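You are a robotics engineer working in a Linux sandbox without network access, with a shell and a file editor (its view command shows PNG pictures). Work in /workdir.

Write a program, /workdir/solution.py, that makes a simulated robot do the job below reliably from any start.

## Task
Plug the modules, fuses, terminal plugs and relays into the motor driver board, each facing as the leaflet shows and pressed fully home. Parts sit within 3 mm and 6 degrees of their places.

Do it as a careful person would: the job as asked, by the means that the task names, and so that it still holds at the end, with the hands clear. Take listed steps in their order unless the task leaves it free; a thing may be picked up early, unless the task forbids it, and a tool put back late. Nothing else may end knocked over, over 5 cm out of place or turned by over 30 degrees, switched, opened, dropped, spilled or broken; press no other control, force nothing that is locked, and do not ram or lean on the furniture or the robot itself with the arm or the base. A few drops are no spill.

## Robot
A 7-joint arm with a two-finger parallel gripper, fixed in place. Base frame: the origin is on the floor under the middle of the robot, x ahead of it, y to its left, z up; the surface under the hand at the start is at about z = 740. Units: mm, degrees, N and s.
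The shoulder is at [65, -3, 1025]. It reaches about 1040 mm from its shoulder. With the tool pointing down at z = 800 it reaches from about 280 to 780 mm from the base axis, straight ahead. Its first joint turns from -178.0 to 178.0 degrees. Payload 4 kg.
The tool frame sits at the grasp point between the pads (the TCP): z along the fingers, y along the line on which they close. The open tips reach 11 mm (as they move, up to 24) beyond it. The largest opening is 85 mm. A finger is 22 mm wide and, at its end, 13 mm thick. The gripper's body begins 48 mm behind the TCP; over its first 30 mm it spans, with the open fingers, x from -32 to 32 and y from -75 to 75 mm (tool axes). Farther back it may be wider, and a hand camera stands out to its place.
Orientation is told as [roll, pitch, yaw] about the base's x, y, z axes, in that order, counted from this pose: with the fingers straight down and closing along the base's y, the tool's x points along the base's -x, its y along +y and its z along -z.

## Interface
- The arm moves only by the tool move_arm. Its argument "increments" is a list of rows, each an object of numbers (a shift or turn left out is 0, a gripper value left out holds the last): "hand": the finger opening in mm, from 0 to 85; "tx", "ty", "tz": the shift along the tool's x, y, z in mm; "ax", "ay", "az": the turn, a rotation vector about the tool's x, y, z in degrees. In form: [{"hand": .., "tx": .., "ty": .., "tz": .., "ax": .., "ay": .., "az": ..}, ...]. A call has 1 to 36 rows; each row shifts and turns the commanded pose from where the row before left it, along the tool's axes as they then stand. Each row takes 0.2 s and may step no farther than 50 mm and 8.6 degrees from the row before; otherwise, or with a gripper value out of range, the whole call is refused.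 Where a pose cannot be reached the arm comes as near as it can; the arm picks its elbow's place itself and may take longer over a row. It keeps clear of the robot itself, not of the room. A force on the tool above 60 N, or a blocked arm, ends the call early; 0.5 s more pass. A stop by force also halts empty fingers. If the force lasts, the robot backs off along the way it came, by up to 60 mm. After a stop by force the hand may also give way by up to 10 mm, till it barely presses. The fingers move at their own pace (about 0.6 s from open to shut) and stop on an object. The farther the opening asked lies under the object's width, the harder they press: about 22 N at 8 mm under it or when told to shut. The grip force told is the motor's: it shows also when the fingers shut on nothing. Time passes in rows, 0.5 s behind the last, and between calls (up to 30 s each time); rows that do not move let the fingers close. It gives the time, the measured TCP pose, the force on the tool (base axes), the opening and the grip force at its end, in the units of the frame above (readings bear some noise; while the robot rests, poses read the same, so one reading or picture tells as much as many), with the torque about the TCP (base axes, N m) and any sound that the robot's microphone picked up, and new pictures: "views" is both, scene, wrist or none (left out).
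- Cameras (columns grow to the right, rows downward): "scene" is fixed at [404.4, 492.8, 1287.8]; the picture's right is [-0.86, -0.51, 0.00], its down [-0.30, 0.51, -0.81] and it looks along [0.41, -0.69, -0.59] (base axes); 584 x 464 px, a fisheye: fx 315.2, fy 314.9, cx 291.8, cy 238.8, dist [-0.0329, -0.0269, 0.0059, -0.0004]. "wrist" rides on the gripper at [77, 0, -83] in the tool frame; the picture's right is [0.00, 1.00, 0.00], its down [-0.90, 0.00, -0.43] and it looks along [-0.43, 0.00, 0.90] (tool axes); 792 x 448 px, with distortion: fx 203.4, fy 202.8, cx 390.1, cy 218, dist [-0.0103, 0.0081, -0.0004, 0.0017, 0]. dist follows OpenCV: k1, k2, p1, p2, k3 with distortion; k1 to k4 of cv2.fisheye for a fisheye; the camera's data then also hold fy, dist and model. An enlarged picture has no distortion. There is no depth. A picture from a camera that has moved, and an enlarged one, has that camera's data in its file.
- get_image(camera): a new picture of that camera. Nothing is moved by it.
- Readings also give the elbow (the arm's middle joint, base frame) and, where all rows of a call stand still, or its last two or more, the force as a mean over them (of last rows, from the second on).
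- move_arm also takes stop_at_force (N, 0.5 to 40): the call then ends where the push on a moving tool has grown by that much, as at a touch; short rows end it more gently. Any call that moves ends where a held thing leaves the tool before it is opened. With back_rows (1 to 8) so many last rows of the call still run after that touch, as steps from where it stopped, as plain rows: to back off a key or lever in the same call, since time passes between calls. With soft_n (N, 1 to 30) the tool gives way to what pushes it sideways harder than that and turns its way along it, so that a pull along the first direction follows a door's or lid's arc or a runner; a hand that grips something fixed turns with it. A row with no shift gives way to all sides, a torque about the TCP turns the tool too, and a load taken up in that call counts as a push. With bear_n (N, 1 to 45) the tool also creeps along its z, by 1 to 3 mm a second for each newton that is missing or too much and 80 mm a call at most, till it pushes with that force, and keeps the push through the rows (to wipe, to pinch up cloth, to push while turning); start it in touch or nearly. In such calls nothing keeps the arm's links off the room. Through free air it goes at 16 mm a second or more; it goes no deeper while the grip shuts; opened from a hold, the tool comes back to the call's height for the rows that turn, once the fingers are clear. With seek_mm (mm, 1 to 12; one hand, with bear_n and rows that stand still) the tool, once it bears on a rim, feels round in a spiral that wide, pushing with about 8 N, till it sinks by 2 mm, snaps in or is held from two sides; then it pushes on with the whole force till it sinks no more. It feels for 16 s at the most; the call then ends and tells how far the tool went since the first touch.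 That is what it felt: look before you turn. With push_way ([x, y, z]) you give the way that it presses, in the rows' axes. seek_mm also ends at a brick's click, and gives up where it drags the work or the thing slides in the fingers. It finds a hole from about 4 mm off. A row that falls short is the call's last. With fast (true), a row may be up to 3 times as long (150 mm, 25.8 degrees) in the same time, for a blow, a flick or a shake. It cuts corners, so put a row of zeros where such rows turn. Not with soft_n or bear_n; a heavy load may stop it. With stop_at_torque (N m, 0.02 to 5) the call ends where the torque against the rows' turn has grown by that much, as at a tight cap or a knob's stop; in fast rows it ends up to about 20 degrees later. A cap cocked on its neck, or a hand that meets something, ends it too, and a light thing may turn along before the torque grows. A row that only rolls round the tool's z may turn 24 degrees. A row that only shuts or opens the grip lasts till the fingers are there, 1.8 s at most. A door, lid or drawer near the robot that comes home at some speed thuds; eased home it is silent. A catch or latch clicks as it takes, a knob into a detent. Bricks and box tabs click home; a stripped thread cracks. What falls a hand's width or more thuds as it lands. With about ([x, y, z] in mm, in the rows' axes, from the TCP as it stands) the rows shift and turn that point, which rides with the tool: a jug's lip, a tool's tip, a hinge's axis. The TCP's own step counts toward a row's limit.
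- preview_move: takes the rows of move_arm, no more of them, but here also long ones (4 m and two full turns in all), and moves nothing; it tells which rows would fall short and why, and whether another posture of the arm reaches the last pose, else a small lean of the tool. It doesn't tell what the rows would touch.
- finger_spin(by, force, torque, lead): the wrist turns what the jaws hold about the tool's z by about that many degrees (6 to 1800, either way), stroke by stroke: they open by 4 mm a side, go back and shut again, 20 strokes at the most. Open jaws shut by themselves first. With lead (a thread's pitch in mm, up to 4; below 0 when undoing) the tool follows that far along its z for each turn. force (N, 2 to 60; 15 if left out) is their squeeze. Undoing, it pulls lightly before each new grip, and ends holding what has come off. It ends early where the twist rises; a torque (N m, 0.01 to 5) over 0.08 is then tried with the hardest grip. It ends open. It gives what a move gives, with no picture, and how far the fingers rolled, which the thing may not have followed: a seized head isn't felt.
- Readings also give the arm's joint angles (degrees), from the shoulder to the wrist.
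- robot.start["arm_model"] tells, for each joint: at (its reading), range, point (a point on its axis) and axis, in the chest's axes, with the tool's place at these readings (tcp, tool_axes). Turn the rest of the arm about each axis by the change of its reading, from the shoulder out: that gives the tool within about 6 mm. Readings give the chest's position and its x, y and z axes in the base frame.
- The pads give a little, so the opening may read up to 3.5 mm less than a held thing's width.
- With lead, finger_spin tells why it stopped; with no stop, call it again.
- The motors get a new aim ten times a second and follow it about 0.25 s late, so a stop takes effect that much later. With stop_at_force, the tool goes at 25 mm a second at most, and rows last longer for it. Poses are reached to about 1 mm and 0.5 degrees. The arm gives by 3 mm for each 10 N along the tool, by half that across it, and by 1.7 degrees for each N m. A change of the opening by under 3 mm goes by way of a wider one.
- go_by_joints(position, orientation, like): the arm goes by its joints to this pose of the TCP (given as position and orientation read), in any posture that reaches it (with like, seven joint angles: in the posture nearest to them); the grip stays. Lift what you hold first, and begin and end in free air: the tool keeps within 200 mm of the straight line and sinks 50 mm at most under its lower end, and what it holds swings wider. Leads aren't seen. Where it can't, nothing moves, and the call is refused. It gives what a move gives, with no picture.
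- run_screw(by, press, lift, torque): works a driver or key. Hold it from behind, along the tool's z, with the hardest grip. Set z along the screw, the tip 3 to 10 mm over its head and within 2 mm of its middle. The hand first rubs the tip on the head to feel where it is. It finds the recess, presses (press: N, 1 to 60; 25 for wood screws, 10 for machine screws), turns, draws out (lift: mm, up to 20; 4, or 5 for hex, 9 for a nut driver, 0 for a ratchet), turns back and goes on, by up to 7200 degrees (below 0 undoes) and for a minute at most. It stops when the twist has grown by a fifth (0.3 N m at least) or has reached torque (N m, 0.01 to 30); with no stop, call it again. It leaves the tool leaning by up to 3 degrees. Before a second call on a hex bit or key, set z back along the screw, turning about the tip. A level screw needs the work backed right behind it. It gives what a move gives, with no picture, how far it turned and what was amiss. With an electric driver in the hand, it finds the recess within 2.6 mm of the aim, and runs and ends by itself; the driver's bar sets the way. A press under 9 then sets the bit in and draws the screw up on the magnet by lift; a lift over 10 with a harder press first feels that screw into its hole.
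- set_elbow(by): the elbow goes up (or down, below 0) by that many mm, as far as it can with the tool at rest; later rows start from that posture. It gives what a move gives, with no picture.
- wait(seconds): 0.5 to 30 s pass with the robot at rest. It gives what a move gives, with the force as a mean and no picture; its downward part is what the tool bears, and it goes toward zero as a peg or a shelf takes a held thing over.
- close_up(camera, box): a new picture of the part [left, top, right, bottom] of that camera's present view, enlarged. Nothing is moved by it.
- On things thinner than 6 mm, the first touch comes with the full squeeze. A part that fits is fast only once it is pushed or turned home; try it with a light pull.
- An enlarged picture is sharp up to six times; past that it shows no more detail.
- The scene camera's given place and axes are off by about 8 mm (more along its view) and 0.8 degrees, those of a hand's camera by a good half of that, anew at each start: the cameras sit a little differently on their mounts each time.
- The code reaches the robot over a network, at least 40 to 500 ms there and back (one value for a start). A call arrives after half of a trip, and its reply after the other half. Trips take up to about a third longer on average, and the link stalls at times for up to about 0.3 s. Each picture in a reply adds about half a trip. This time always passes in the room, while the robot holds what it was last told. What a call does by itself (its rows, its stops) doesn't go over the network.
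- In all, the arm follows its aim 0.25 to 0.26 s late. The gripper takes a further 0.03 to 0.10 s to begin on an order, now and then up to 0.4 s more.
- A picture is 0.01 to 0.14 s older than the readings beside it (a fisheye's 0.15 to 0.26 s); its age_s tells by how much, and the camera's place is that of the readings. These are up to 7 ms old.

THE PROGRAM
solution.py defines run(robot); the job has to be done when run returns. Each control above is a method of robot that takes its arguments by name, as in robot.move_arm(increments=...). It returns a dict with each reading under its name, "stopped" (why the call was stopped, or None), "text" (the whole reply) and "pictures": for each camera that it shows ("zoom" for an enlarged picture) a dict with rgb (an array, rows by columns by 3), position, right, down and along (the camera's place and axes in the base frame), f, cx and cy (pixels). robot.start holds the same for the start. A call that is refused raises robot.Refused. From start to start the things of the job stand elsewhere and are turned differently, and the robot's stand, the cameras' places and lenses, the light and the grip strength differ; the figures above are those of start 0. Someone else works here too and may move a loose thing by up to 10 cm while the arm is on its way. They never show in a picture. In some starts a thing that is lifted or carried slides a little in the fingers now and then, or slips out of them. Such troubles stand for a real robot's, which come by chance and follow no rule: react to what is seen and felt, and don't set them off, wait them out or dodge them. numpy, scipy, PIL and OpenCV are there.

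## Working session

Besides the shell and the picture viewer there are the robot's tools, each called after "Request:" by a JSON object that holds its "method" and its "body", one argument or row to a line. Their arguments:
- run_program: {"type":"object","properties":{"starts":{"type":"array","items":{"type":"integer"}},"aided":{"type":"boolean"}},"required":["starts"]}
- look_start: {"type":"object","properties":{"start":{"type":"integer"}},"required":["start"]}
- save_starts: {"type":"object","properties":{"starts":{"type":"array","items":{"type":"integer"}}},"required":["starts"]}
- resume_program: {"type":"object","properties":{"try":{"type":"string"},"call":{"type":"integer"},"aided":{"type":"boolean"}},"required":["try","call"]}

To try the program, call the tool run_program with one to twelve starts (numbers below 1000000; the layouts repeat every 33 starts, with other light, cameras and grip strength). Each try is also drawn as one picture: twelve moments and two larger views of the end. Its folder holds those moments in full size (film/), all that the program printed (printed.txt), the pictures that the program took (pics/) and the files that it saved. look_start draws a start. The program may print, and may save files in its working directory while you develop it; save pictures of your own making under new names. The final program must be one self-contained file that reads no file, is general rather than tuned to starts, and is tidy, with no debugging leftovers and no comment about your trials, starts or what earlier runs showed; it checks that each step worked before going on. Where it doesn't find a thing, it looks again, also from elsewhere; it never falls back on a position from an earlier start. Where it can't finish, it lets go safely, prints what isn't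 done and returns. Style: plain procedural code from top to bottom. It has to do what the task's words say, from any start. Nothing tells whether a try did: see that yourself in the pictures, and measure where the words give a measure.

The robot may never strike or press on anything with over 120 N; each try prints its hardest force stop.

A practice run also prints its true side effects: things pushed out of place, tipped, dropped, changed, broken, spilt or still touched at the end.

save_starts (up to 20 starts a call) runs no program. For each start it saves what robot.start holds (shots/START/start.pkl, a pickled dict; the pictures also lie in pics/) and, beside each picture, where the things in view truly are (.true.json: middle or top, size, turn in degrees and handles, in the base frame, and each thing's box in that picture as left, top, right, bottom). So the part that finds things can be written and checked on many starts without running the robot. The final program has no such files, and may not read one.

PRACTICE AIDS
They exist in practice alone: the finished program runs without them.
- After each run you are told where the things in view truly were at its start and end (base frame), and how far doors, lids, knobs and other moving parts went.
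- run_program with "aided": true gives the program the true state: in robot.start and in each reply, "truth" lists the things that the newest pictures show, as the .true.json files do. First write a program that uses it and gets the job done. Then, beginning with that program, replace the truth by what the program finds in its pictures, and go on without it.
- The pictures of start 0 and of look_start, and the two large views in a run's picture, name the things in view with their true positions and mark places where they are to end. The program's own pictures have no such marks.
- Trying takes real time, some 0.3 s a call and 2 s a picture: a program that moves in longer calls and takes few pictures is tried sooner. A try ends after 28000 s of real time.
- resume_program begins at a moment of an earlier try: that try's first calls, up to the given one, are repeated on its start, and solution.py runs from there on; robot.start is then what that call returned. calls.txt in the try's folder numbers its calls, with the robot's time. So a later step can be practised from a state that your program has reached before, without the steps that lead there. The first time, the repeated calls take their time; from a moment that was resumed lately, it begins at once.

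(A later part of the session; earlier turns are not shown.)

```bash
cd /workdir; cat src/10_models.py src/20_geometry.py
```

```text
"""Plug the modules, fuses, terminal plugs and relays into the motor driver board.

The hand camera surveys the table and is calibrated on the board's print. Each part is then
located by fitting a box model to close views, gripped (and set down and gripped anew if it
lies awkwardly), measured in the fingers, felt into its socket, pressed home and inspected.
Units are mm, degrees and N. A pose is a 4 x 4 matrix in the robot's base frame.
"""
import itertools
from collections import Counter
from functools import lru_cache
from types import SimpleNamespace

import cv2
import numpy as np
from scipy.optimize import least_squares
from scipy.spatial import ConvexHull
from scipy.spatial.transform import Rotation

job = SimpleNamespace()  # the robot, its last readings and what is known of the table

# ---------------------------------------------------------------------------------------------
# What the things look like
# ---------------------------------------------------------------------------------------------

# Colours relative to the table top, in log units: mean (brightness, red - green, blue - green),
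# spread of these three, and how the last two follow the brightness.
COLOURS = {
    "table": (-0.08, 0.00, 0.00, 0.22, 0.020, 0.025, -0.04, 0.04),
    "tray": (-0.78, -0.09, 0.19, 0.22, 0.025, 0.030, -0.02, 0.04),
    "socket": (-1.00, -0.08, 0.17, 0.33, 0.040, 0.040, 0.00, 0.05),
    "board": (-0.85, -0.69, -0.13, 0.28, 0.170, 0.060, 0.64, 0.26),
    "plate": (-0.15, -0.09, 0.16, 0.32, 0.035, 0.030, 0.01, 0.08),
    "black": (-1.28, -0.04, 0.11, 0.33, 0.045, 0.075, -0.04, 0.10),
    "white": (0.27, -0.06, 0.12, 0.23, 0.025, 0.030, -0.04, 0.07),
    "orange": (-0.60, 0.43, -0.68, 0.35, 0.075, 0.230, -0.10, 0.28),
    "brown": (-0.44, 0.28, -0.40, 0.32, 0.065, 0.140, -0.10, 0.24),
    "red": (-0.61, 0.98, 0.07, 0.33, 0.250, 0.060, -0.44, 0.15),
    "grey": (-0.22, -0.08, 0.18, 0.32, 0.025, 0.030, -0.04, 0.07),
    "purple": (-1.00, 0.50, 1.00, 0.45, 0.170, 0.250, -0.14, -0.16),
    "green": (-0.64, -0.70, -0.34, 0.36, 0.140, 0.070, -0.05, 0.14),
    "gold": (-0.95, 0.14, -0.37, 0.45, 0.090, 0.250, -0.07, 0.04),
    "steel": (-0.10, -0.06, 0.12, 0.45, 0.055, 0.055, -0.04, 0.08),
}
COLOUR = {name: index for index, name in enumerate(COLOURS)}
ANY_COLOUR = len(COLOURS)


def box(x, y, length, width, low, high):
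    """The lowest and the highest corner of a box that is centred on (x, y)."""
    return [[x - length / 2, y - width / 2, low], [x + length / 2, y + width / 2, high]]


def corners(boxes):
    picks = np.array(list(itertools.product((0, 1), repeat=3)))
    return boxes[..., picks, np.arange(3)]


def model(pieces):
    """A model from (box, colour, edge radius) pieces; a radius of None marks unreliable edges."""
    boxes = np.array([piece[0] for piece in pieces], float)
    return SimpleNamespace(
        boxes=boxes,
        colours=np.array([COLOUR[piece[1]] for piece in pieces]),
        radii=np.array([np.nan if piece[2] is None else piece[2] for piece in pieces]),
        middle=(boxes[:, 0].min(0) + boxes[:, 1].max(0)) / 2)


def part_kind(sign, socket, grips, others, pieces, symmetric=False, press=None):
    """A kind of part. Its origin is where it meets the socket's top, its axes are the board's.

    Its sign is a colour and about how much of it shows from afar. The fingers may close on the
    `grips` boxes; with the `others` they make up its solid shape. `press` is the opening with
    which the fingertips press it home and the height at which they meet it.
    """
    kind = model(pieces)
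    (kind.colour, kind.area), kind.socket, kind.symmetric = sign, socket, symmetric
    kind.grips = np.array(grips, float)
    kind.solid = np.array(grips + others, float)
    kind.hull = corners(kind.solid).reshape(-1, 3)
    kind.pin_length = -kind.solid[:, 0, 2].min()
    kind.press = press or (0, kind.solid[:, 1, 2].max())
    return kind


def headers(count, spacing, height):
    """The solid pin rows and the visible pieces of a module's two pin headers."""
    rows = [box(0, y, count * 2.54 - 1.9, 0.64, -6, 0) for y in (-spacing, spacing)]
    pieces = [(box(0, y, count * 2.54, 2.5, 0, height), "black", 0) for y in (-spacing, spacing)]
    pieces += [(box((i - (count - 1) / 2) * 2.54, y, 0.64, 0.64, -6, 0), "gold", None)
               for y in (-spacing, spacing) for i in range(count)]
    return rows, pieces


def processor():
    rows, pieces = headers(15, 7.62, 2.4)
    pieces += [(box(0, 0, 45, 18, 2.4, 3.8), "white", 0),
               (box(19, 0, 8.9, 7.7, 3.8, 7.75), "grey", 0.4),
               (box(-17.5, 0, 5.6, 7.2, 3.8, 6.4), "black", 0.3),
               (box(-8, 0, 3.3, 5.7, 3.8, 5.9), "red", 0.3),
               (box(3, 0, 7.5, 2.5, 3.8, 4.8), "black", None),
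               (box(3, 0, 2.5, 7.5, 3.8, 4.8), "black", None),
               (box(3, 0, 5, 5, 3.8, 4.8), "black", None)]
    return part_kind(("white", 730), "processor", [box(0, 0, 45, 18, 0, 4)],
                     rows + [box(19, 0, 7, 7.7, 4, 7.8), box(-13, 0, 14, 7, 4, 6.3)], pieces,
                     press=(10, 3.8))


DIGITS = np.array([(x, 0, 11.55) for x in (-18.6, -6.87, 4.87, 16.6)])
DOT = np.array([5.55, -6.7, 0])  # from the middle of a digit; only the dots show the facing


def display():
    rows, pieces = headers(6, 7.62, 3)
    body = box(0, 0, 49.9, 18.9, 3, 11.5)
    pieces.append((body, "black", 0))
    for x in DIGITS[:, 0]:
        pieces += [(box(x, y, 5, 1.3, 11.5, 11.55), "white", 0) for y in (-6.6, 0, 6.6)]
        pieces += [(box(x + dx, y, 1.3, 5, 11.5, 11.55), "white", 0)
                   for dx in (-3.3, 3.3) for y in (-3.3, 3.3)]
        pieces.append((box(x + DOT[0], DOT[1], 1.6, 1.6, 11.5, 11.55), "white", None))
    return part_kind(("black", 600), "display", [body], rows + [box(0, 0, 15.2, 17.7, 0, 3)], pieces)


def driver():
    rows, pieces = headers(8, 6.35, 2.4)
    heat_sink = box(2.5, 0, 11.5, 9.5, 4, 16.3)
    pieces += [(box(0, 0, 20.3, 15.35, 2.4, 4), "purple", 0), (heat_sink, "purple", 0),
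               (box(-7, 0, 3.3, 3.3, 4, 5.4), "white", None)]
    return part_kind(("purple", 330), "driver", [heat_sink, box(0, 0, 20.3, 15.35, 0, 4)], rows,
                     pieces)


def fuse(colour):
    pieces = [(box(0, 0, 18.35, 3.85, 0, 10.2), colour, 0.4),
              (box(0, 0, 18.95, 5.1, 10.2, 12.3), colour, 0.4)]
    pieces += [(box(x, 0, 5.1, 0.8, -6.4, 0), "steel", 0) for x in (-4.65, 4.65)]
    return part_kind((colour, 265), "fuse", [box(0, 0, 18.7, 4, 0, 12.3)],
                     [box(0, 0, 18.7, 5.1, 10.2, 12.3), box(0, 0, 14.4, 0.8, -6.5, 0)],
                     pieces, symmetric=True)


def plug(ways, socket):
    body = box(0, -2.05, ways * 5.06, 13.9, 0, 11.95)
    shank = box(0, 0, ways * 5.08 - 0.85, 6.55, -8, 0)
    pieces = [(body, "green", 0.7), (shank, "green", 0.2)]
    for x in (np.arange(ways) - (ways - 1) / 2) * 5.08:
        pieces += [(box(x, -9, 3.2, 0.2, 3, 8), "black", 0),
                   (box(x, -0.8, 2.5, 2.5, 11.95, 12.2), "steel", None)]
    return part_kind(("green", 113 * ways), socket, [body], [shank], pieces)


def relay():
    pieces = [(box(0, 0, 21.35, 27.75, 3.55, 34.9), "orange", 0.9),
              (box(0, 0, 21.25, 27.7, 0, 3.55), "black", 0),
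              (box(0, 9, 18.1, 6.8, 34.9, 34.92), "white", 0)]
    pieces += [(box(x, y, 3.9, 0.8, -7, 0), "steel", 0)
               for x, y in ((-5.6, -8), (0, -8), (5.6, -8), (-2.8, 8), (2.8, 8))]
    return part_kind(("orange", 800), "relay", [box(0, 0, 21.5, 27.8, 0, 35)],
                     [box(0, -8, 15, 0.8, -7, 0), box(0, 8, 9.5, 0.8, -7, 0)], pieces)


KINDS = {
    "processor module": processor(), "display module": display(), "stepper driver": driver(),
    "grey fuse": fuse("grey"), "brown fuse": fuse("brown"), "red fuse": fuse("red"),
    "narrow plug": plug(2, "narrow"), "wide plug": plug(4, "wide"), "relay": relay(),
}

# The board's frame: origin in the middle of its top face, x along its print, y towards the relays.
# The places are in the order of the leaflet's steps.
PLACES = [
    ("PROCESSOR", "processor module", 55, -4), ("DISPLAY", "display module", 55, 56),
    ("DRIVER 1", "stepper driver", -105, -4), ("DRIVER 2", "stepper driver", -55, -4),
    ("DRIVER 3", "stepper driver", -5, -4),
    ("FUSE 2 A", "grey fuse", 115, 56), ("FUSE 5 A", "brown fuse", 115, -4),
    ("FUSE 10 A", "red fuse", 115, -58),
    ("MOTOR 1", "wide plug", -105, -58), ("MOTOR 2", "wide plug", -55, -58),
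    ("MOTOR 3", "wide plug", -5, -58), ("12 V IN", "narrow plug", 55, -58),
    ("RELAY 1", "relay", -105, 56), ("RELAY 2", "relay", -55, 56), ("RELAY 3", "relay", -5, 56),
]
NEEDED = Counter(name for _, name, _, _ in PLACES)
# Length, width and height of each socket, then length and width of the outline printed round it.
SOCKETS = {
    "processor": (42.55, 20.5, 8.5, 46.14, 24.14), "display": (20, 20.5, 8.5, 23.7, 24.13),
    "driver": (24.5, 18, 8.5, 28.16, 21.8), "fuse": (22, 8, 11, 25.56, 11.73),
    "wide": (24.5, 11.5, 11, 28.12, 15.3), "narrow": (14.5, 11.5, 11, 18.1, 15.3),
    "relay": (24, 30, 12, 27.67, 33.9),
}
# The empty holders on the two trays beside the board.
HOLDERS = [
    ("relay", -315, 55), ("driver", -270, 55), ("processor", -210, 55), ("driver", -315, 0),
    ("fuse", -270, 0), ("relay", -225, 0), ("fuse", -315, -55), ("wide", -270, -55),
    ("narrow", -225, -55), ("display", 235, 55), ("relay", 310, 55), ("driver", 220, 0),
    ("wide", 310, 0), ("wide", 220, -55), ("fuse", 285, -55),
]
BOARD_HEIGHT = 13.6
TABLE_GUESS = 740.0
TALLEST_PART = 45  # over the table; the hand travels above this, in case a part has been moved


def fixture():
    """The board on its base plate with the trays beside it, lowest pieces first."""
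    low, deck = -BOARD_HEIGHT, 4 - BOARD_HEIGHT
    pieces = [(box(-270, 0, 190, 170, low, deck), "tray", None),
              (box(265, 0, 160, 170, low, deck), "tray", None),
              (box(0, 0, 310, 192, low, deck), "plate", None),
              (box(0, 0, 280, 180, -1.6, 0), "board", None)]
    pieces += [(box(x, y, 7, 7, deck, deck + 0.5), "steel", None)
               for x in (-358.5, -181, 191, 338.5) for y in (-79, 79)]
    pieces += [(box(x, y, *SOCKETS[socket][:2], deck, deck + 10.2), "socket", None)
               for socket, x, y in HOLDERS]
    pieces += [(box(x, 22, 7, 7, 0, 6.5), "steel", None) for x in (-130, -80, -30)]
    for _, name, x, y in PLACES:
        length, width, height = SOCKETS[KINDS[name].socket][:3]
        colour = "green" if KINDS[name].colour == "green" else "socket"
        pieces.append((box(x, y, length, width, 0, height), colour, None))
    return model(pieces)


FIXTURE = fixture()

# The leaflet's frame: origin in the middle of its foot edge, y to its back.
LEAFLET_WIDTH, LEAFLET_LENGTH, LEAFLET_LEAN, LEAFLET_DEPTH = 420, 297, 27, 193

# The hand, in tool axes; the fingers come on top of these boxes.
FINGER_WIDTH, FINGER_THICKNESS, FINGER_LENGTH = 22, 13, 38
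TAPER = 5  # how much thinner a finger is at its very tip
HAND = np.array([
    box(0, 0, 26, 152, -96, -31), box(0, 0, 64, 88, -96, -48), box(0, 0, 80, 80, -340, -78),
    box(-41, 0, 28, 38, -120, -82), box(63, 0, 50, 34, -120, -80), box(93, 0, 10, 34, -112, -90),
    box(60, 0, 44, 90, -160, -130)], float)

# The arm: upper arm, forearm and wrist-to-TCP lengths, and the joint angles that it may take.
UPPER_ARM, FOREARM, WRIST = 420.8, 314.4, 309.5
JOINT_LIMITS = np.array([170, 120, 170, 141, 78, 113, 166])


# ---------------------------------------------------------------------------------------------
# Poses, rays, collisions and reach
# ---------------------------------------------------------------------------------------------

UP = np.array([0.0, 0.0, 1.0])
TOOL_DOWN = np.diag([-1.0, 1.0, -1.0])


def turn(axis, degrees):
    """The rotation matrix (or stack of them) about the x, y or z axis."""
    vector = np.radians(np.asarray(degrees, float))[..., None] * np.eye(3)["xyz".index(axis)]
    return Rotation.from_rotvec(vector).as_matrix()


def make_pose(axes=np.eye(3), position=(0, 0, 0)):
    axes, position = np.asarray(axes, float), np.asarray(position, float)
    pose = np.zeros(np.broadcast_shapes(axes.shape[:-2], position.shape[:-1]) + (4, 4))
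    pose[..., :3, :3], pose[..., :3, 3], pose[..., 3, 3] = axes, position, 1
    return pose


def inverse(pose):
    axes = np.swapaxes(pose[..., :3, :3], -1, -2)
    return make_pose(axes, -(axes @ pose[..., :3, 3:])[..., 0])


def shifted(pose, offset):
    return make_pose(pose[..., :3, :3], pose[..., :3, 3] + offset)


def place(pose, points):
    """Points given in a pose's frame, in the base frame."""
    return points @ pose[:3, :3].T + pose[:3, 3]


def place_many(poses, points):
    return points @ np.swapaxes(poses[:, :3, :3], 1, 2) + poses[:, None, :3, 3]


def twisted(pose, pivot, twist):
    """A pose turned about its own point `pivot` by twist[:3] (radians), then shifted by twist[3:]."""
    axes = Rotation.from_rotvec(twist[..., :3]).as_matrix() @ pose[..., :3, :3]
    return make_pose(axes, pose[..., :3, 3] + (pose[..., :3, :3] - axes) @ pivot + twist[..., 3:])


def difference(pose, other, pivot=np.zeros(3)):
    """The twist that takes `pose` to `other`."""
    rotation = Rotation.from_matrix(other[:3, :3] @ pose[:3, :3].T).as_rotvec()
    return np.r_[rotation, place(other, pivot) - place(pose, pivot)]


def apart(pose, other, pivot=np.zeros(3)):
    """The distance and the angle between two poses."""
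    twist = difference(pose, other, pivot)
    return np.linalg.norm(twist[3:]), np.degrees(np.linalg.norm(twist[:3]))


def unit(vectors):
    return vectors / np.maximum(np.linalg.norm(vectors, axis=-1, keepdims=True), 1e-9)


def levelled(pose, pivot, down):
    """A pose tipped about its own point `pivot` until its own direction `down` points down."""
    axis = np.cross(pose[:3, :3] @ down, -UP)
    angle = np.arctan2(np.linalg.norm(axis), -(pose[:3, :3] @ down)[2])
    return twisted(pose, pivot, np.r_[unit(axis + [1e-7, 0, 0]) * angle, 0, 0, 0])


def cast(boxes, origin, rays):
    """Where rays first meet the boxes: distance in ray lengths, box (-1 for none), face axis."""
    steps = (1 / np.where(abs(rays) < 1e-9, 1e-9, rays)).astype(np.float32)
    origin = np.broadcast_to(origin, rays.shape).astype(np.float32)
    boxes = boxes.astype(np.float32)
    entries, leave = [], np.inf
    for axis in range(3):
        low = (boxes[:, 0, axis] - origin[:, axis, None]) * steps[:, axis, None]
        high = (boxes[:, 1, axis] - origin[:, axis, None]) * steps[:, axis, None]
        entries.append(np.minimum(low, high))
        leave = np.minimum(leave, np.maximum(low, high))
    enter = np.maximum(np.maximum(entries[0], entries[1]), entries[2])
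    enter[(enter > leave) | (leave < 0)] = np.inf
    rows, first = np.arange(len(rays)), enter.argmin(1)
    distance = enter[rows, first]
    face = np.argmax([entry[rows, first] for entry in entries], axis=0)
    return distance, np.where(np.isfinite(distance), first, -1), face


def hidden(bodies, eye, points):
    """Which points lie behind one of the (pose, boxes) bodies, seen from `eye`."""
    behind = np.zeros(len(points), bool)
    for pose, boxes in bodies:
        back = inverse(pose)
        origin = place(back, eye)
        rays = place(back, points) - origin
        behind |= (1 - cast(boxes, origin, rays)[0]) * np.linalg.norm(rays, axis=1) > 0.8
    return behind


def oriented(poses, boxes):
    """Centres, axes and half sizes of boxes (B, or P x B) at P poses, as flat arrays."""
    poses = poses.reshape(-1, 4, 4)
    boxes = np.broadcast_to(boxes, (len(poses),) + boxes.shape[-3:])
    centres = np.einsum("pij,pbj->pbi", poses[:, :3, :3], boxes.mean(2)) + poses[:, None, :3, 3]
    halves = (boxes[:, :, 1] - boxes[:, :, 0]) / 2
    axes = np.repeat(poses[:, :3, :3], boxes.shape[1], axis=0)
    return centres.reshape(-1, 3), axes, halves.reshape(-1, 3)


def clearance(poses, boxes, bodies, enough=6.0):
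    """For each pose, the least gap (up to `enough`) between its boxes and the (pose, boxes) bodies."""
    centres, axes, halves = oriented(poses, boxes)
    extents = np.einsum("nij,nj->ni", abs(axes), halves) + enough
    low, high = (centres - extents).T.copy(), (centres + extents).T.copy()
    lowest, highest = low.min(1, initial=np.inf), high.max(1, initial=-np.inf)
    gaps = np.full(len(centres), float(enough))
    following, last = [1, 2, 0], [2, 0, 1]
    for body in bodies:
        for centre, frame, half in zip(*oriented(*body)):
            start, end = centre - abs(frame) @ half, centre + abs(frame) @ half
            if (start > highest).any() or (end < lowest).any():
                continue
            near = np.flatnonzero(((low < end[:, None]) & (high > start[:, None])).all(0))
            if not len(near):
                continue
            own = halves[near]
            cos = np.swapaxes(axes[near], 1, 2) @ frame
            size = abs(cos)
            offset = np.einsum("nji,nj->ni", axes[near], centre - centres[near])
            own_faces = abs(offset) - own - size @ half
            its_faces = (abs(np.einsum("nij,ni->nj", cos, offset)) - half
                         - np.einsum("nij,ni->nj", size, own))
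            crossings = (abs(offset[:, last, None] * cos[:, following]
                             - offset[:, following, None] * cos[:, last])
                         - own[:, following, None] * size[:, last]
                         - own[:, last, None] * size[:, following]
                         - half[following] * size[:, :, last] - half[last] * size[:, :, following])
            sines = np.sqrt(np.maximum(1 - cos ** 2, 1e-9))
            crossings = np.where(sines > 0.1, crossings / sines, -np.inf)
            gap = np.max([own_faces.max(1), its_faces.max(1), crossings.max((1, 2))], axis=0)
            gaps[near] = np.minimum(gaps[near], gap)
    return gaps.reshape(-1, boxes.shape[-3]).min(1)


def tip_reach(opening):
    """How far the fingertips stand beyond the TCP; they swing out as the fingers shut."""
    return 24 - 57.15 + np.sqrt(57.15 ** 2 - (np.asarray(opening) / 2 - 5) ** 2)


def finger_boxes(inner, outer):
    """The room that the two fingers take between two openings (arrays give one pair for each)."""
    inner, outer = np.broadcast_arrays(np.asarray(inner, float), np.asarray(outer, float))
    side = np.full(inner.shape, FINGER_WIDTH / 2)
    back, tip = tip_reach(outer) - FINGER_LENGTH, tip_reach(inner)
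    near, far = inner / 2, outer / 2 + FINGER_THICKNESS
    boxes = np.array([[[-side, near, back], [side, far, tip]],
                      [[-side, -far, back], [side, -near, tip]]])
    return np.moveaxis(boxes, (0, 1, 2), (-3, -2, -1))


def hand_boxes(opening):
    """The hand behind its fingers."""
    knuckles = box(0, 0, 38, opening + 64, -48, tip_reach(opening) - 34)
    return np.r_[[knuckles], HAND]


def joint_angles(poses, roll):
    """Joint angles for TCP poses with the upper arm rolled by `roll`, and which are within limits."""
    axes = poses[:, :3, :3]
    roll = np.broadcast_to(np.asarray(roll, float), len(poses))
    wrist = poses[:, :3, 3] - WRIST * axes[:, :, 2] - job.shoulder
    cosine = ((wrist ** 2).sum(1) - UPPER_ARM ** 2 - FOREARM ** 2) / (2 * UPPER_ARM * FOREARM)
    elbow = np.degrees(np.arccos(np.clip(cosine, -1, 1)))
    forearm = turn("z", -roll) @ turn("y", elbow)
    arm = UPPER_ARM * UP + FOREARM * forearm[:, :, 2]
    spare = wrist[:, 0] ** 2 + wrist[:, 1] ** 2 - arm[:, 1] ** 2
    radius = np.sqrt(np.maximum(spare, 1))
    pan = np.degrees(np.arctan2(wrist[:, 1], wrist[:, 0]) - np.arctan2(arm[:, 1], radius))
    lift = np.degrees(np.arctan2(radius, wrist[:, 2]) - np.arctan2(arm[:, 0], arm[:, 2]))
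    rest = np.swapaxes(turn("z", pan) @ turn("y", lift) @ forearm, 1, 2) @ axes @ turn("z", 180)
    bend = np.where(rest[:, 0, 2] < 0, -1, 1)  # the wrist bends either way rather than wind up
    angles = np.c_[pan, lift, roll, elbow,
                   -np.degrees(np.arctan2(bend * rest[:, 1, 2], bend * rest[:, 0, 2])),
                   bend * np.degrees(np.arccos(np.clip(rest[:, 2, 2], -1, 1))),
                   -np.degrees(np.arctan2(bend * rest[:, 2, 1], -bend * rest[:, 2, 0]))]
    return angles, (abs(angles) < JOINT_LIMITS).all(1) & (elbow > 18) & (spare > 130 ** 2)


def posture(poses):
    """The easiest joint angles for each TCP pose, and their strain (infinite if out of reach)."""
    best, strain = np.zeros((len(poses), 7)), np.full(len(poses), np.inf)
    for roll in (0, 15, -15, 35, -35, 55, -55):
        todo = np.flatnonzero(strain > abs(roll) / 35)
        if not len(todo):
            break
        angles, fine = joint_angles(poses[todo], roll)
        room = np.c_[JOINT_LIMITS - abs(angles), angles[:, 3] - 18].min(1)
        cost = abs(roll) / 35 + (angles[:, 4] / 80) ** 2 + np.clip(1 - room / 12, 0, 1)
        cost[~fine] = np.inf
        better = cost < strain[todo]
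        best[todo[better]], strain[todo[better]] = angles[better], cost[better]
    return best, strain


@lru_cache(maxsize=None)
def rests(name):
    """The ways in which a part can lie: its direction that points down, and the tip it takes to fall."""
    kind = KINDS[name]
    volumes = np.prod(kind.solid[:, 1] - kind.solid[:, 0], axis=1)
    weight = volumes @ kind.solid.mean(1) / volumes.sum()
    found = []
    for plane in np.unique(ConvexHull(kind.hull).equations.round(6), axis=0):
        down, across = plane[:3], np.linalg.svd(plane[None, :3])[2][1:]
        feet = kind.hull[abs(kind.hull @ down + plane[3]) < 0.01]
        margin = -ConvexHull((feet - weight) @ across.T).equations[:, 2].max()
        if margin > 0:
            found.append((down, np.degrees(np.arctan2(margin, -plane[3] - weight @ down))))
    return found


def twins(name, pose):
    """The poses in which a part is the same as at this one."""
    return [pose, pose @ make_pose(turn("z", 180))] if KINDS[name].symmetric else [pose]


def rest_of(name, pose):
    """The number of the way to lie that is nearest to a pose."""
    return int(np.argmin([pose[2, :3] @ down for down, _ in rests(name)]))


@lru_cache(maxsize=None)
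def relief():
    """The fixture's height over the table in millimetre cells, with the board in the middle."""
    heights = np.zeros((241, 801), np.float32)
    for low, high in FIXTURE.boxes:
        left, near, right, far = np.round(np.r_[low[:2] + [401, 121], high[:2] + [400, 120]]).astype(int)
        heights[near:far, left:right] = high[2] + BOARD_HEIGHT
    return heights


def lookup(image, pixels):
    """The image's values at the nearest pixels."""
    columns = np.clip(pixels[..., 0] + 0.5, 0, image.shape[1] - 1).astype(int)
    rows = np.clip(pixels[..., 1] + 0.5, 0, image.shape[0] - 1).astype(int)
    return image[rows, columns]


def above_ground(points):
    """How high points are over the table or the fixture."""
    cells = place(inverse(job.board), points)[..., :2] + [400, 120]
    return points[..., 2] - job.table - lookup(relief(), cells)


def table_body(raised=0):
    return make_pose(), np.array([box(600, 0, 1600, 2400, job.table - 100, job.table + raised)])


def leaflet_bodies():
    """The leaning sheet and the stand behind it."""
    sheet = box(0, 6, LEAFLET_WIDTH + 8, 20, 0, LEAFLET_LENGTH + 4)
    stand = box(0, LEAFLET_DEPTH / 2, LEAFLET_WIDTH + 8, LEAFLET_DEPTH + 4, 0, 5)
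    return [(job.leaflet @ make_pose(turn("x", -LEAFLET_LEAN)), np.array([sheet])),
            (job.leaflet, np.array([stand]))]


def part_body(part):
    return part.pose, KINDS[part.name].solid


def middle_of(part):
    return place(part.pose, KINDS[part.name].middle)


def surroundings(but=None):
    """All that the hand must keep clear of, as (pose, boxes) bodies."""
    bodies = [table_body()]
    if job.board is not None:
        bodies.append((job.board, FIXTURE.boxes))
    if job.leaflet is not None:
        bodies += leaflet_bodies()
    return bodies + [part_body(part) for part in job.loose + job.fitted if part is not but]
```

```bash
cd /workdir; ps aux | grep t31 | head; cat /tmp/o0 /tmp/o1 | tail; cat dev/t30.py; cat dev/t29.py
```

```text
agent     5241  0.0  0.0   4320  2636 ?        S    22:58   0:00 grep t31
from lib import *
def terr(name,pose,T):
    T=[t for t in T if all(w in t['name'] for w in name.split())]
    if not T: return None
    m=place(pose,KINDS[name].middle); t=min(T,key=lambda t:np.linalg.norm(m-t['centre'])); per=180 if KINDS[name].symmetric else 360
    tilt=np.degrees(np.arccos(np.clip(pose[2,2],-1,1)))
    return np.r_[m-t['centre'],tilt-t['tilt'],(np.degrees(np.arctan2(pose[1,0],pose[0,0]))-t['yaw']+per/2)%per-per/2,t['tilt']]
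if __name__=='__main__':
  out=pickle.load(open('/tmp/t29.pkl','rb')); holds=[]
  for o in out:
    if o.get('new'): holds.append([])
    holds[-1].append(o)
  n=0
  for h in holds:
    g=h[0]['first']; s=[]; big=False
    for o in h:
        if 'push' in o: s.append('PUSH '+o['push'].split('->')[1].split('snap')[0].strip()); continue
        e=terr(o['name'],o['tool']@g,o['T'])
        if e is None: s.append('?'); continue
        loc=o['tool'][:3,:3].T@e[:3]
        big|=np.linalg.norm(e[:3])>1.8 or abs(e[3])>3.5 or abs(e[4])>3.5
        s.append('v%d t%s tilt %+.0f yaw %+.0f (%d)'%(o['n'],(-loc).round(1),e[3],e[4],e[5]))
    if big: n+=1; print(h[0]['run'][1:].replace('start',''),h[0]['name'][:6],' | '.join(s))
  print(n,len(holds))
# collect in-hand candidates with their true errors
from lib import *
import lib,re
def terr(name,pose,T):
    T=[t for t in T if all(w in t['name'] for w in name.split())]
    if not T: return None
    m=place(pose,KINDS[name].middle); t=min(T,key=lambda t:np.linalg.norm(m-t['centre'])); per=180 if KINDS[name].symmetric else 360
    tilt=np.degrees(np.arccos(np.clip(pose[2,2],-1,1)))
    return np.r_[m-t['centre'],tilt-t['tilt'],(np.degrees(np.arctan2(pose[1,0],pose[0,0]))-t['yaw']+per/2)%per-per/2,t['tilt']]
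out=[]
for d in sorted(sum([glob.glob('/workdir/runs/%s_*'%r) for r in sys.argv[1].split(',')],[])):
    run=d.split('/')[-1]
    if run=='031_start18': continue
    new=True
    for l in open(d+'/log.txt'):
        if 'plan_' in l: new=True
        if 'push_in' in l: out.append(dict(run=run,push=l))
        m=re.search(r'measure_grip -> (.*) v(\d+) (.*)',l)
        if not m: continue
        v=loadstate(run,int(m[2])); p=job.held
        if p is None or not v.truth: continue
        T=v.truth['things'] if isinstance(v.truth,dict) else v.truth
        out.append(dict(run=run,n=int(m[2]),name=p.name,new=new,first=p.first_grip,tool=job.tool,err0=terr(p.name,job.tool@p.first_grip,T),old=m[3],T=T)); new=False
pickle.dump(out,open('/tmp/t29.pkl','wb'))
for o in out:
    if 'n' in o and o['err0'] is not None:
        m=re.search(r'r\[(.*?)\] t\[(.*?)\].*TRUE d\[(.*)\] tilt (\S+) yaw (\S+)',o['old']); r=np.array(m[1].split(),float)
        if abs(r).max()>4.5: print(o['run'][1:].replace('start',''),o['n'],o['name'][:6],'NEW' if o['new'] else '   ','r',r.astype(int),'t[%s]'%m[2],'err tilt %s yaw %s'%(m[4],m[5]),'| expected err',o['err0'].round().astype(int))
print(sum('n' in o for o in out))
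```

```bash
cd /workdir; cat src/30_vision.py
```

```text
# ---------------------------------------------------------------------------------------------
# Pictures, and fitting models to them
# ---------------------------------------------------------------------------------------------

PALETTE = np.array(list(COLOURS.values()), np.float32)
CLEAR_LEAD = 70  # the lead in merit at which a fit is trusted to face the right way
NEAR_REACHES, FAR_REACHES = (10, 7, 5, 3, 3), (26, 18, 12, 7, 5, 3, 3)  # pixels to search for edges


def mounted(camera, error):
    """A camera pose corrected by the error of its mount (rotation vector, shift)."""
    return camera @ make_pose(Rotation.from_rotvec(error[:3]).as_matrix(), error[3:])


def camera_pose(picture):
    axes = np.array([picture["right"], picture["down"], picture["along"]]).T
    return make_pose(Rotation.from_matrix(axes).as_matrix(), picture["position"])


def make_view(picture):
    """A picture with its camera's pose; the camera's place is reckoned from the tool's."""
    told = make_pose(camera_pose(picture)[:3, :3], place(job.tool, job.mount[:3, 3]))
    return SimpleNamespace(
        rgb=cv2.GaussianBlur(np.asarray(picture["rgb"], np.float32), (0, 0), 0.6),
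        told=told, camera=mounted(told, job.mount_error), focal=float(picture["f"]),
        centre=np.array([picture["cx"], picture["cy"]], float),
        tool=job.tool, opening=job.reading["opening"], backdrop=None)


def look(point, span):
    """An enlarged picture of the hand camera round a point, `span` mm high."""
    lens = job.lens
    x, y, depth = place(inverse(job.tool @ job.mount), np.asarray(point, float))
    zoom = np.clip(lens.size[1] * depth / (lens.focal * span), 1, 6)
    half = lens.size / (2 * zoom)
    middle = np.clip(lens.centre + lens.focal * np.array([x, y]) / depth, half, lens.size - half)
    frame = [int(round(value)) for value in np.r_[middle - half, middle + half]]
    reply = job.robot.close_up(camera="wrist", box=frame)
    return make_view(reply["pictures"]["zoom"])


def project(view, points, camera=None):
    camera = view.camera if camera is None else camera
    local = (points - camera[:3, 3]) @ camera[:3, :3]
    return local[..., :2] / np.maximum(local[..., 2:], 1) * view.focal + view.centre


def pixel_rays(view, pixels):
    """Rays through pixels, each as long as one unit of depth."""
    local = np.c_[(pixels - view.centre) / view.focal, np.ones(len(pixels))]
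    return local @ view.camera[:3, :3].T


def on_level(view, pixels, height):
    rays, eye = pixel_rays(view, pixels), view.camera[:3, 3]
    return eye + rays * (height - eye[2]) / np.minimum(rays[:, 2:], -1e-3)


def pixels_per_mm(view, point):
    return view.focal / max(place(inverse(view.camera), point)[2], 20)


def inside(view, pixels, margin=0):
    size = np.array(view.rgb.shape[1::-1])
    return ((pixels >= margin) & (pixels <= size - 1 - margin)).all(-1)


def tones(rgb):
    """Brightness, red - green and blue - green, in log units relative to the table top."""
    logs = np.log((rgb + 8) / (job.table_colour + 8)).astype(np.float32)
    return logs.mean(-1), logs[..., 0] - logs[..., 1], logs[..., 2] - logs[..., 1]


def likeness(tone, colour):
    """The log likelihood of tones under a colour (or an array of colours), floored at zero."""
    model_ = np.moveaxis(PALETTE[np.minimum(colour, ANY_COLOUR - 1)], -1, 0)
    bright = tone[0] - model_[0]
    distance = ((bright / model_[3]) ** 2
                + ((tone[1] - model_[1] - model_[6] * bright) / model_[4]) ** 2
                + ((tone[2] - model_[2] - model_[7] * bright) / model_[5]) ** 2)
    density = 4 / (model_[3] * model_[4] * model_[5]) * (1 + distance / 6) ** -4.5
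    return np.log1p(density)


def paint_backdrop(view, but=None):
    """Note for each pixel the colour expected there without the part `but`."""
    view.backdrop = np.full(view.rgb.shape[:2], COLOUR["table"], np.uint8)
    shapes = []
    if job.leaflet is not None:
        shapes.append((np.vstack([place(pose, corners(boxes[0]))
                                  for pose, boxes in leaflet_bodies()]), ANY_COLOUR))
    if job.board is not None:
        shapes += zip(place(job.board, corners(FIXTURE.boxes)), FIXTURE.colours)
    others = [part for part in job.loose + job.fitted if part is not but]
    for part in others:
        shapes += [(points, ANY_COLOUR) for points in place(part.pose, corners(part_body(part)[1]))]
    fingers = finger_boxes(view.opening, view.opening)
    links = fingers + [[-4, -4, -22], [4, 4, -32]]
    shapes += [(points, ANY_COLOUR) for points in place(view.tool, corners(np.r_[fingers, links]))]
    for points, colour in shapes:
        if place(inverse(view.camera), points)[:, 2].max() > 20:
            outline = cv2.convexHull(np.clip(project(view, points), -3e4, 3e4).astype(np.int32))
            cv2.fillConvexPoly(view.backdrop, outline, int(colour))
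    view.blockers = [part_body(part) for part in others] + [(view.tool, fingers)]
    if job.board is not None:
        view.blockers.append((job.board, FIXTURE.boxes))


def evidence(view, colours, slack, shrink=1):
    """For each colour a map of how much better it explains the pixels than the backdrop does.

    The backdrop may be off by `slack` pixels; the maps are smaller by the factor `shrink`.
    """
    size = (view.rgb.shape[1] // shrink, view.rgb.shape[0] // shrink)
    rgb = view.rgb[:size[1] * shrink, :size[0] * shrink]
    tone = tones(cv2.resize(rgb, size, interpolation=cv2.INTER_AREA))
    backdrop = view.backdrop[shrink // 2::shrink, shrink // 2::shrink][:size[1], :size[0]]
    kernel = np.ones((2 * int(round(slack / shrink)) + 1,) * 2, np.uint8)
    expected, shaded = np.zeros((2,) + backdrop.shape, np.float32)
    for colour in np.unique(backdrop[backdrop != ANY_COLOUR]):
        where = cv2.dilate((backdrop == colour).astype(np.uint8), kernel) > 0
        bright, *hue = (values[where] for values in tone)
        expected[where] = np.maximum(expected[where], likeness([bright, *hue], colour))
        lit = np.maximum(bright, PALETTE[colour, 0])
        shaded[where] = np.maximum(shaded[where], likeness([lit, *hue], colour))
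    maps = {}
    for colour in colours:
        own = likeness(tone, colour)
        most = np.clip(own - shaded, 0, 2.2) + 0.8  # what may be a shadow counts for little
        maps[colour] = np.clip(own - expected, -3, most) * (backdrop != ANY_COLOUR)
    return maps


@lru_cache(maxsize=None)
def silhouettes(name):
    """What a kind of part shows to each of many directions: sample points, colours and area."""
    kind, count, samples = KINDS[name], 500, 200
    heights = 1 - (2 * np.arange(count) + 1) / count
    angles = np.arange(count) * np.pi * (3 - np.sqrt(5))
    directions = np.c_[np.c_[np.cos(angles), np.sin(angles)] * np.sqrt(1 - heights ** 2)[:, None],
                       heights]
    lattice = (np.arange(700)[:, None] * np.array([0.7548777, 0.5698403]) + 0.5) % 1
    hull = corners(kind.boxes).reshape(-1, 3)
    points, colours, areas = [], [], []
    for direction in directions:
        across = unit(np.eye(3)[0] - direction[0] * direction)
        plane = np.array([across, np.cross(direction, across)])
        low, span = (hull @ plane.T).min(0), np.ptp(hull @ plane.T, axis=0)
        origins = (low + lattice * span) @ plane + 100 * direction
        distance, piece, _ = cast(kind.boxes, origins, np.tile(-direction, (len(origins), 1)))
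        hits = np.flatnonzero(piece >= 0)
        areas.append(span.prod() * len(hits) / len(origins))
        hits = np.resize(hits, samples)
        points.append(origins[hits] - distance[hits, None] * direction)
        colours.append(kind.colours[piece[hits]])
    return directions, np.array(points, np.float32), np.array(colours), np.array(areas)


def rough_scorer(name, views, point, slack=0.0):
    """A function that scores many poses of a part by the colours within `slack` mm of their own."""
    kind = KINDS[name]
    directions, points, colours, areas = silhouettes(name)
    shades, layers = np.unique(colours, return_inverse=True)
    layers = layers.reshape(colours.shape)
    body = edge_points(kind.grips, 9)[0]
    prepared = []
    for view in views:
        scale = pixels_per_mm(view, point)
        shrink = max(1, int(scale / 2.2))
        maps = evidence(view, shades, 0.8 * scale, shrink)
        kernel = np.ones((2 * int(round(slack * scale / shrink)) + 1,) * 2, np.uint8)
        stack = np.array([np.pad(cv2.GaussianBlur(cv2.dilate(maps[shade], kernel), (0, 0),
                                                  (0.45 + slack / 2) * scale / shrink), 1)
                          for shade in shades])
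        lens = np.diag([view.focal / shrink, view.focal / shrink, 1])
        lens[:2, 2] = (view.centre + 0.5) / shrink + 1
        prepared.append((view.camera[:3, 3], lens @ inverse(view.camera)[:3], stack))

    def score(poses):
        middles = poses[:, :3, :3] @ kind.middle + poses[:, :3, 3]
        total = np.zeros(len(poses))
        for eye, projection, stack in prepared:
            side = (np.einsum("pji,pj->pi", poses[:, :3, :3], eye - middles) @ directions.T).argmax(1)
            matrix = (projection @ poses).astype(np.float32)
            image = matrix[:, :, :3] @ np.swapaxes(points[side], 1, 2) + matrix[:, :, 3:]
            columns = np.clip(image[:, 0] / image[:, 2], 0, stack.shape[2] - 1).astype(int)
            rows = np.clip(image[:, 1] / image[:, 2], 0, stack.shape[1] - 1).astype(int)
            total += stack[layers[side], rows, columns].mean(1) * areas[side]
        lowest = np.minimum((poses[:, 2, :3] @ kind.hull.T).min(1) + poses[:, 2, 3] - job.table,
                            above_ground(place_many(poses, body)).min(1))
        return total / len(views) + 40 * np.minimum(lowest + 1.5, 0)

    return score


def climb(score, poses, pivot, stages, freedom=np.eye(6)):
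    """Improve poses by random steps; a stage is (poses kept, rounds, turn, shift).

    The columns of `freedom` are the twists that the steps are made of.
    """
    values = score(poses)
    for keep, rounds, angle, shift in stages:
        order = np.argsort(-values)[:keep]
        poses, values = poses[order], values[order]
        rows, tries = np.arange(len(poses)), 8
        for _ in range(rounds):
            steps = job.random.normal(size=(len(poses) * tries, 6))
            steps *= np.repeat([np.radians(angle), shift], 3)
            steps *= job.random.uniform(0.2, 1, (len(steps), 1))
            trials = twisted(np.repeat(poses, tries, axis=0), pivot, steps @ freedom.T)
            scores = score(trials)
            best = rows * tries + scores.reshape(-1, tries).argmax(1)
            better = scores[best] > values
            poses[better], values[better] = trials[best[better]], scores[best[better]]
    order = np.argsort(-values)
    return poses[order], values[order]


def edge_points(boxes, spacing):
    """Points along the longer edges of boxes, with each one's box and the direction of its edge."""
    points, owners, directions = [], [], []
    for owner, (low, high) in enumerate(boxes):
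        for axis in np.flatnonzero(high - low > 1.5):
            length = high[axis] - low[axis] - 1
            count = max(1, int(length / spacing))
            values = [[a, b] if b - a > 0.1 else [b] for a, b in zip(low, high)]
            values[axis] = low[axis] + 0.5 + length * (np.arange(count) + 0.5) / count
            for point in itertools.product(*values):
                points.append(point)
                owners.append(owner)
                directions.append(np.eye(3)[axis])
    return np.array(points), np.array(owners), np.array(directions)


@lru_cache(maxsize=None)
def part_edges(name):
    kind = KINDS[name]
    sharp = np.flatnonzero(np.isfinite(kind.radii))
    points, owners, along = edge_points(kind.boxes[sharp], 1.4 if name == "relay" else 1.0)
    return points, sharp[owners], along


def image_normals(view, points, along):
    """The pixels of edge points, and the normals of the edges in the picture."""
    pixels = project(view, points)
    tangents = unit(project(view, points + 0.1 * along) - pixels)
    return pixels, np.c_[tangents[:, 1], -tangents[:, 0]]


def profiles(image, pixels, normals, reach):
    """The image's values on short lines across edges."""
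    steps = np.arange(-reach, reach + 1)[None, :, None]
    total = 0
    for aside in (-1.5, 0, 1.5):
        starts = pixels + aside * np.c_[-normals[:, 1], normals[:, 0]]
        grid = (starts[:, None] + steps * normals[:, None]).astype(np.float32)
        total = total + cv2.remap(image, grid[..., 0], grid[..., 1], cv2.INTER_LINEAR,
                                  borderMode=cv2.BORDER_REPLICATE)
    return total / 3


def best_peaks(signal, merit):
    """For each row, the peak of `signal` with most merit: its offset from the middle, and that merit."""
    peaks = (signal[:, 1:-1] >= signal[:, :-2]) & (signal[:, 1:-1] >= signal[:, 2:])
    merit = peaks * merit[:, 1:-1]
    rows, index = np.arange(len(signal)), merit.argmax(1) + 1
    before, at, after = signal[rows, index - 1], signal[rows, index], signal[rows, index + 1]
    fraction = np.clip(0.5 * (before - after) / np.minimum(before - 2 * at + after, -1e-6), -1, 1)
    return index + fraction - (signal.shape[1] - 1) / 2, merit.max(1)


def find_edges(name, pose, view, reach):
    """Match a part's visible edges in a view: their points, normals, pixel offsets and weights."""
    kind = KINDS[name]
    local, owners, along = part_edges(name)
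    eye = view.camera[:3, 3]
    origin = place(inverse(pose), eye)
    rays = local - origin
    ranges = np.linalg.norm(rays, axis=1)
    crosswise = np.cross(unit(rays), along)
    seen = (1 - np.minimum(cast(kind.boxes, origin, rays)[0], 1)) * ranges < 0.15
    seen &= np.linalg.norm(crosswise, axis=1) > 0.25
    seen &= inside(view, project(view, place(pose, local)), reach + 5)
    seen[seen] = ~hidden(view.blockers, eye, place(pose, local[seen]))
    points, owners, crosswise = place(pose, local[seen]), owners[seen], unit(crosswise[seen])
    pixels, normals = image_normals(view, points, along[seen] @ pose[:3, :3].T)
    pieces, faces, colours = [], [], []
    for side in (-1, 1):
        rays = pixel_rays(view, pixels + 1.2 * side * normals) @ pose[:3, :3]
        _, piece, face = cast(kind.boxes, origin, rays)
        behind = lookup(view.backdrop, pixels + 4 * side * normals)
        pieces.append(piece)
        faces.append(face)
        colours.append(np.where(piece >= 0, kind.colours[piece], behind))
    outline = (pieces[0] < 0) != (pieces[1] < 0)
    crease = (faces[0] != faces[1]) & (kind.radii[owners] < 0.3) & (pieces[0] >= 0)
    keep = outline | crease | (colours[0] != colours[1])
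    if not keep.any():
        return points[keep], normals[keep], np.zeros(0), np.zeros(0)
    lines = profiles(view.rgb, pixels[keep], normals[keep], reach + 3)
    slope = np.linalg.norm(lines[:, 4:-2] - lines[:, 2:-4], axis=2)
    contrast = np.linalg.norm(np.log((lines[:, 4:-2] + 15) / (lines[:, 2:-4] + 15)), axis=2)
    tone = tones(lines)
    first, second = (np.where(colour[keep, None] == ANY_COLOUR, 2.5,
                              likeness(tone, colour[keep, None])) for colour in colours)
    first_better = np.clip(first - second, -2, 2)
    step = (first_better[:, :-6] + first_better[:, 1:-5]
            - first_better[:, 5:-1] - first_better[:, 6:])
    nearness = np.exp(-0.5 * (np.arange(-reach, reach + 1) / (0.7 * reach)) ** 2)
    offsets, merit = best_peaks(slope, np.minimum(contrast, 0.4) * nearness / (1 + np.exp(-step / 2)))
    rounded = (kind.radii[owners] * (abs(crosswise).sum(1) - 1) * view.focal / ranges[seen]
               * ((pieces[0] == owners).astype(int) - (pieces[1] == owners)))
    weights = np.clip((merit - 0.02) / 0.1, 0, 1)
    return points[keep], normals[keep], offsets + rounded[keep], weights


def fit_edges(name, pose, views, reaches=NEAR_REACHES, prior=None):
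    """Refine a pose on the edges in the views; also gives the share of the edges that agree.

    A prior is a pose and the stiffness (6 x 6) with which the fit is drawn towards it.
    """
    middle = KINDS[name].middle
    anchor, stiffness = prior or (pose, np.diag([10.0] * 3 + [0.05] * 3))
    agreement = 0.0
    for reach in reaches:
        rows, offsets, weights = [], [], []
        for view in views:
            points, normals, offset, weight = find_edges(name, pose, view, reach)
            local = place(inverse(view.camera), points)
            gradient = np.c_[normals, -(normals * local[:, :2]).sum(1) / local[:, 2]]
            gradient = (gradient * view.focal / local[:, 2:]) @ view.camera[:3, :3].T
            rows.append(np.c_[np.cross(points - place(pose, middle), gradient), gradient])
            offsets.append(offset)
            weights.append(weight)
        rows, offsets, weights = np.vstack(rows), np.concatenate(offsets), np.concatenate(weights)
        if len(rows) < 10:
            return pose, 0.0
        pull, twist = difference(pose, anchor, middle), np.zeros(6)
        for tolerance in np.geomspace(reach / 2, max(0.7, reach / 5), 5):
            trust = 0.2 * weights / (1 + ((offsets - rows @ twist) / tolerance) ** 2)
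            twist = np.linalg.solve(rows.T @ (rows * trust[:, None]) + stiffness,
                                    rows.T @ (trust * offsets) + stiffness @ pull)
        pose = twisted(pose, middle, twist)
        agreement = np.mean((abs(offsets - rows @ twist) < 1.2) & (weights > 0.1))
    return pose, agreement


def fine_scores(name, poses, views, doubt=3.0):
    """For each pose, the colour evidence summed over the area that it shows, and that area.

    A wrong colour counts against a pose up to `doubt`, but not on faces seen at a glance: they mirror.
    """
    kind = KINDS[name]
    scores, areas = np.zeros(len(poses)), np.zeros(len(poses))
    for view in views:
        scale = pixels_per_mm(view, place(poses[0], kind.middle))
        maps = evidence(view, np.unique(kind.colours), 0.6 * scale)
        eye, stride = view.camera[:3, 3], max(1, int(scale * 0.45))
        for index, pose in enumerate(poses):
            outline = project(view, place(pose, corners(kind.boxes).reshape(-1, 3)))
            low, high = (np.clip(bound, 0, np.array(view.rgb.shape[1::-1]) - 1).astype(int)
                         for bound in (outline.min(0), outline.max(0)))
            low -= low % stride
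            pixels = np.mgrid[low[0]:high[0] + 1:stride, low[1]:high[1] + 1:stride].reshape(2, -1).T
            rays = pixel_rays(view, pixels)
            own_rays = rays @ pose[:3, :3]
            depth, piece, face = cast(kind.boxes, place(inverse(pose), eye), own_rays)
            cosines = abs(unit(own_rays)[np.arange(len(rays)), face])
            floors = -doubt * np.clip((cosines - 0.3) / 0.2, 0, 1)
            shown = piece >= 0
            shown[shown] = ~hidden(view.blockers, eye, eye + rays[shown] * depth[shown, None])
            cell = (stride / scale) ** 2 / len(views)
            for colour, values in maps.items():
                mine = shown & (kind.colours[piece] == colour)
                scores[index] += np.maximum(lookup(values, pixels[mine]), floors[mine]).sum() * cell
            areas[index] += shown.sum() * cell
    return scores, areas


def edge_support(name, pose, view):
    """The length of the picture's edges that a pose explains, less a share of those that it misses."""
    points, normals, offsets, weights = find_edges(name, pose, view, 3)
    agree = (abs(offsets) < 1.2) & (weights > 0.1)
    pixels = (project(view, points) + offsets[:, None] * normals)[agree]
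    cell = 1.4 * pixels_per_mm(view, pose[:3, 3])
    crowding = np.maximum(1 - np.linalg.norm(pixels[:, None] - pixels, axis=2) / cell, 0).sum(1)
    return 1.4 * ((0.5 + weights[agree] / 2) / crowding).sum() - 0.3 * (~agree).sum()


def distinct(name, poses, count):
    """The first `count` poses that differ from one another."""
    kind, chosen = KINDS[name], []
    for pose in poses:
        gaps = [apart(twin, other, kind.middle) for twin in twins(name, pose) for other in chosen]
        if all(distance > 4 or angle > 20 for distance, angle in gaps):
            chosen.append(pose)
        if len(chosen) == count:
            break
    return chosen


def dots_shown(pose, views):
    """From 1 if a display's dots are where this pose has them to -1 if they are opposite."""
    contrasts = [0.0]
    for view in views:
        eye = view.camera[:3, 3]
        points = place(pose, np.r_[DIGITS + DOT, DIGITS - DOT, DIGITS, DIGITS + [0, 3.3, 0]])
        pixels = project(view, points)
        seen = (inside(view, pixels, 2) & ~hidden(view.blockers, eye, points)).reshape(4, -1).all(0)
        if seen.any() and unit(eye - pose[:3, 3]) @ pose[:3, 2] > 0.3:
            dot, opposite, bar, gap = lookup(view.rgb, pixels).mean(1).reshape(4, -1)[:, seen].mean(1)
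            if bar > 1.15 * gap + 4:
                contrasts.append(np.clip((dot - opposite) / (bar - gap), -1, 1))
    return max(contrasts) + min(contrasts)


def rate_fits(name, fits, views):
    """The (pose, agreement) fits with how well their colours match and their merits, best first."""
    scores, areas = fine_scores(name, [pose for pose, _ in fits], views)
    rated = []
    for (pose, agreement), score, area in zip(fits, scores, areas):
        merit = score + 0.5 * areas.max() * agreement
        if name == "display module":
            merit += 250 * dots_shown(pose, views)
        rated.append(SimpleNamespace(name=name, pose=pose, agreement=agreement, merit=merit,
                                     match=score / max(area, 1)))
    return sorted(rated, key=lambda fit: -fit.merit)


def half_turned(name, pose):
    """The poses in which a part has about the same outline, but faces the other way."""
    kind = KINDS[name]
    pivots = [kind.middle, kind.grips[0].mean(0)] + [DIGITS.mean(0)] * (name == "display module")
    return [pose @ make_pose(turn("z", 180), 2 * pivot * [1, 1, 0])
            for pivot in np.unique(np.round(pivots, 1) * [1, 1, 0], axis=0)]


def facing_lead(fit, views):
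    """How much more merit a fit has than the same part facing the other way."""
    if KINDS[fit.name].symmetric:
        return CLEAR_LEAD
    rivals = [fit_edges(fit.name, pose, views) for pose in half_turned(fit.name, fit.pose)]
    rated = rate_fits(fit.name, [(fit.pose, fit.agreement)] + rivals, views)
    own = next(other.merit for other in rated if other.pose is fit.pose)
    return own - max(other.merit for other in rated if other.pose is not fit.pose)


def best_fit(name, poses, views):
    """Refine candidate poses and give the best, with its lead over those that differ from it."""
    fits = [fit_edges(name, pose, views) for pose in poses]
    fits += [fit_edges(name, pose, views, FAR_REACHES) for pose, agreement in fits[:3]
             if agreement < 0.6]
    if not KINDS[name].symmetric:
        fits += [fit_edges(name, pose, views)
                 for pose in half_turned(name, rate_fits(name, fits, views)[0].pose)]
    best, *others = rate_fits(name, fits, views)
    rivals = [fit.merit for fit in others if len(distinct(name, [best.pose, fit.pose], 2)) > 1]
    best.lead = best.merit - max(rivals, default=-1e3)
    return best


def settle(fit, views):
    """Lay a fitted part flat on its support, if it nearly is and the views bear that out."""
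    kind = KINDS[fit.name]
    down, _ = rests(fit.name)[rest_of(fit.name, fit.pose)]
    pose = levelled(fit.pose, kind.middle, down)
    gap = above_ground(place(pose, edge_points(kind.solid, 2)[0])).min()
    if apart(pose, fit.pose)[1] < 25 and abs(gap) < 2.5:
        pose = shifted(pose, -gap * UP)
        stiffness = np.diag([1e6, 1e6, 10, 0.05, 0.05, 300])
        pose, agreement = fit_edges(fit.name, pose, views, (7, 5, 3, 3), (pose, stiffness))
        if agreement > 0.85 * fit.agreement:
            fit.pose, fit.agreement = pose, agreement
    return fit


def search_pose(name, views, point, spread, guesses=()):
    """The best pose of a part that lies in any way within about `spread` mm of a point."""
    middle = KINDS[name].middle
    quarter_turns = Rotation.create_group("O").as_matrix()
    level = turn("z", job.random.uniform(0, 360, 2400)) @ np.tile(quarter_turns, (100, 1, 1))
    axes = np.r_[level, Rotation.from_quat(job.random.normal(size=(2400, 4))).as_matrix()]
    points = point + job.random.normal(size=(len(axes), 3)) * spread * np.array([1, 1, 0.6])
    poses, _ = climb(rough_scorer(name, views, point, 1.0), make_pose(axes, points - axes @ middle),
                     middle, [(300, 2, 14, 4), (150, 3, 10, 3)])
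    score = rough_scorer(name, views, point)
    poses, _ = climb(score, poses, middle, [(120, 3, 10, 2), (40, 8, 6, 1.2)])
    seeds = np.array(distinct(name, poses, 2))
    flips = make_pose(quarter_turns, middle - quarter_turns @ middle)
    poses, _ = climb(score, np.r_[poses[:10], (seeds[:, None] @ flips).reshape(-1, 4, 4)], middle,
                     [(58, 6, 6, 2), (30, 10, 4, 0.9), (20, 10, 2, 0.4)])
    return settle(best_fit(name, [*guesses, *distinct(name, poses, 5)], views), views)
```

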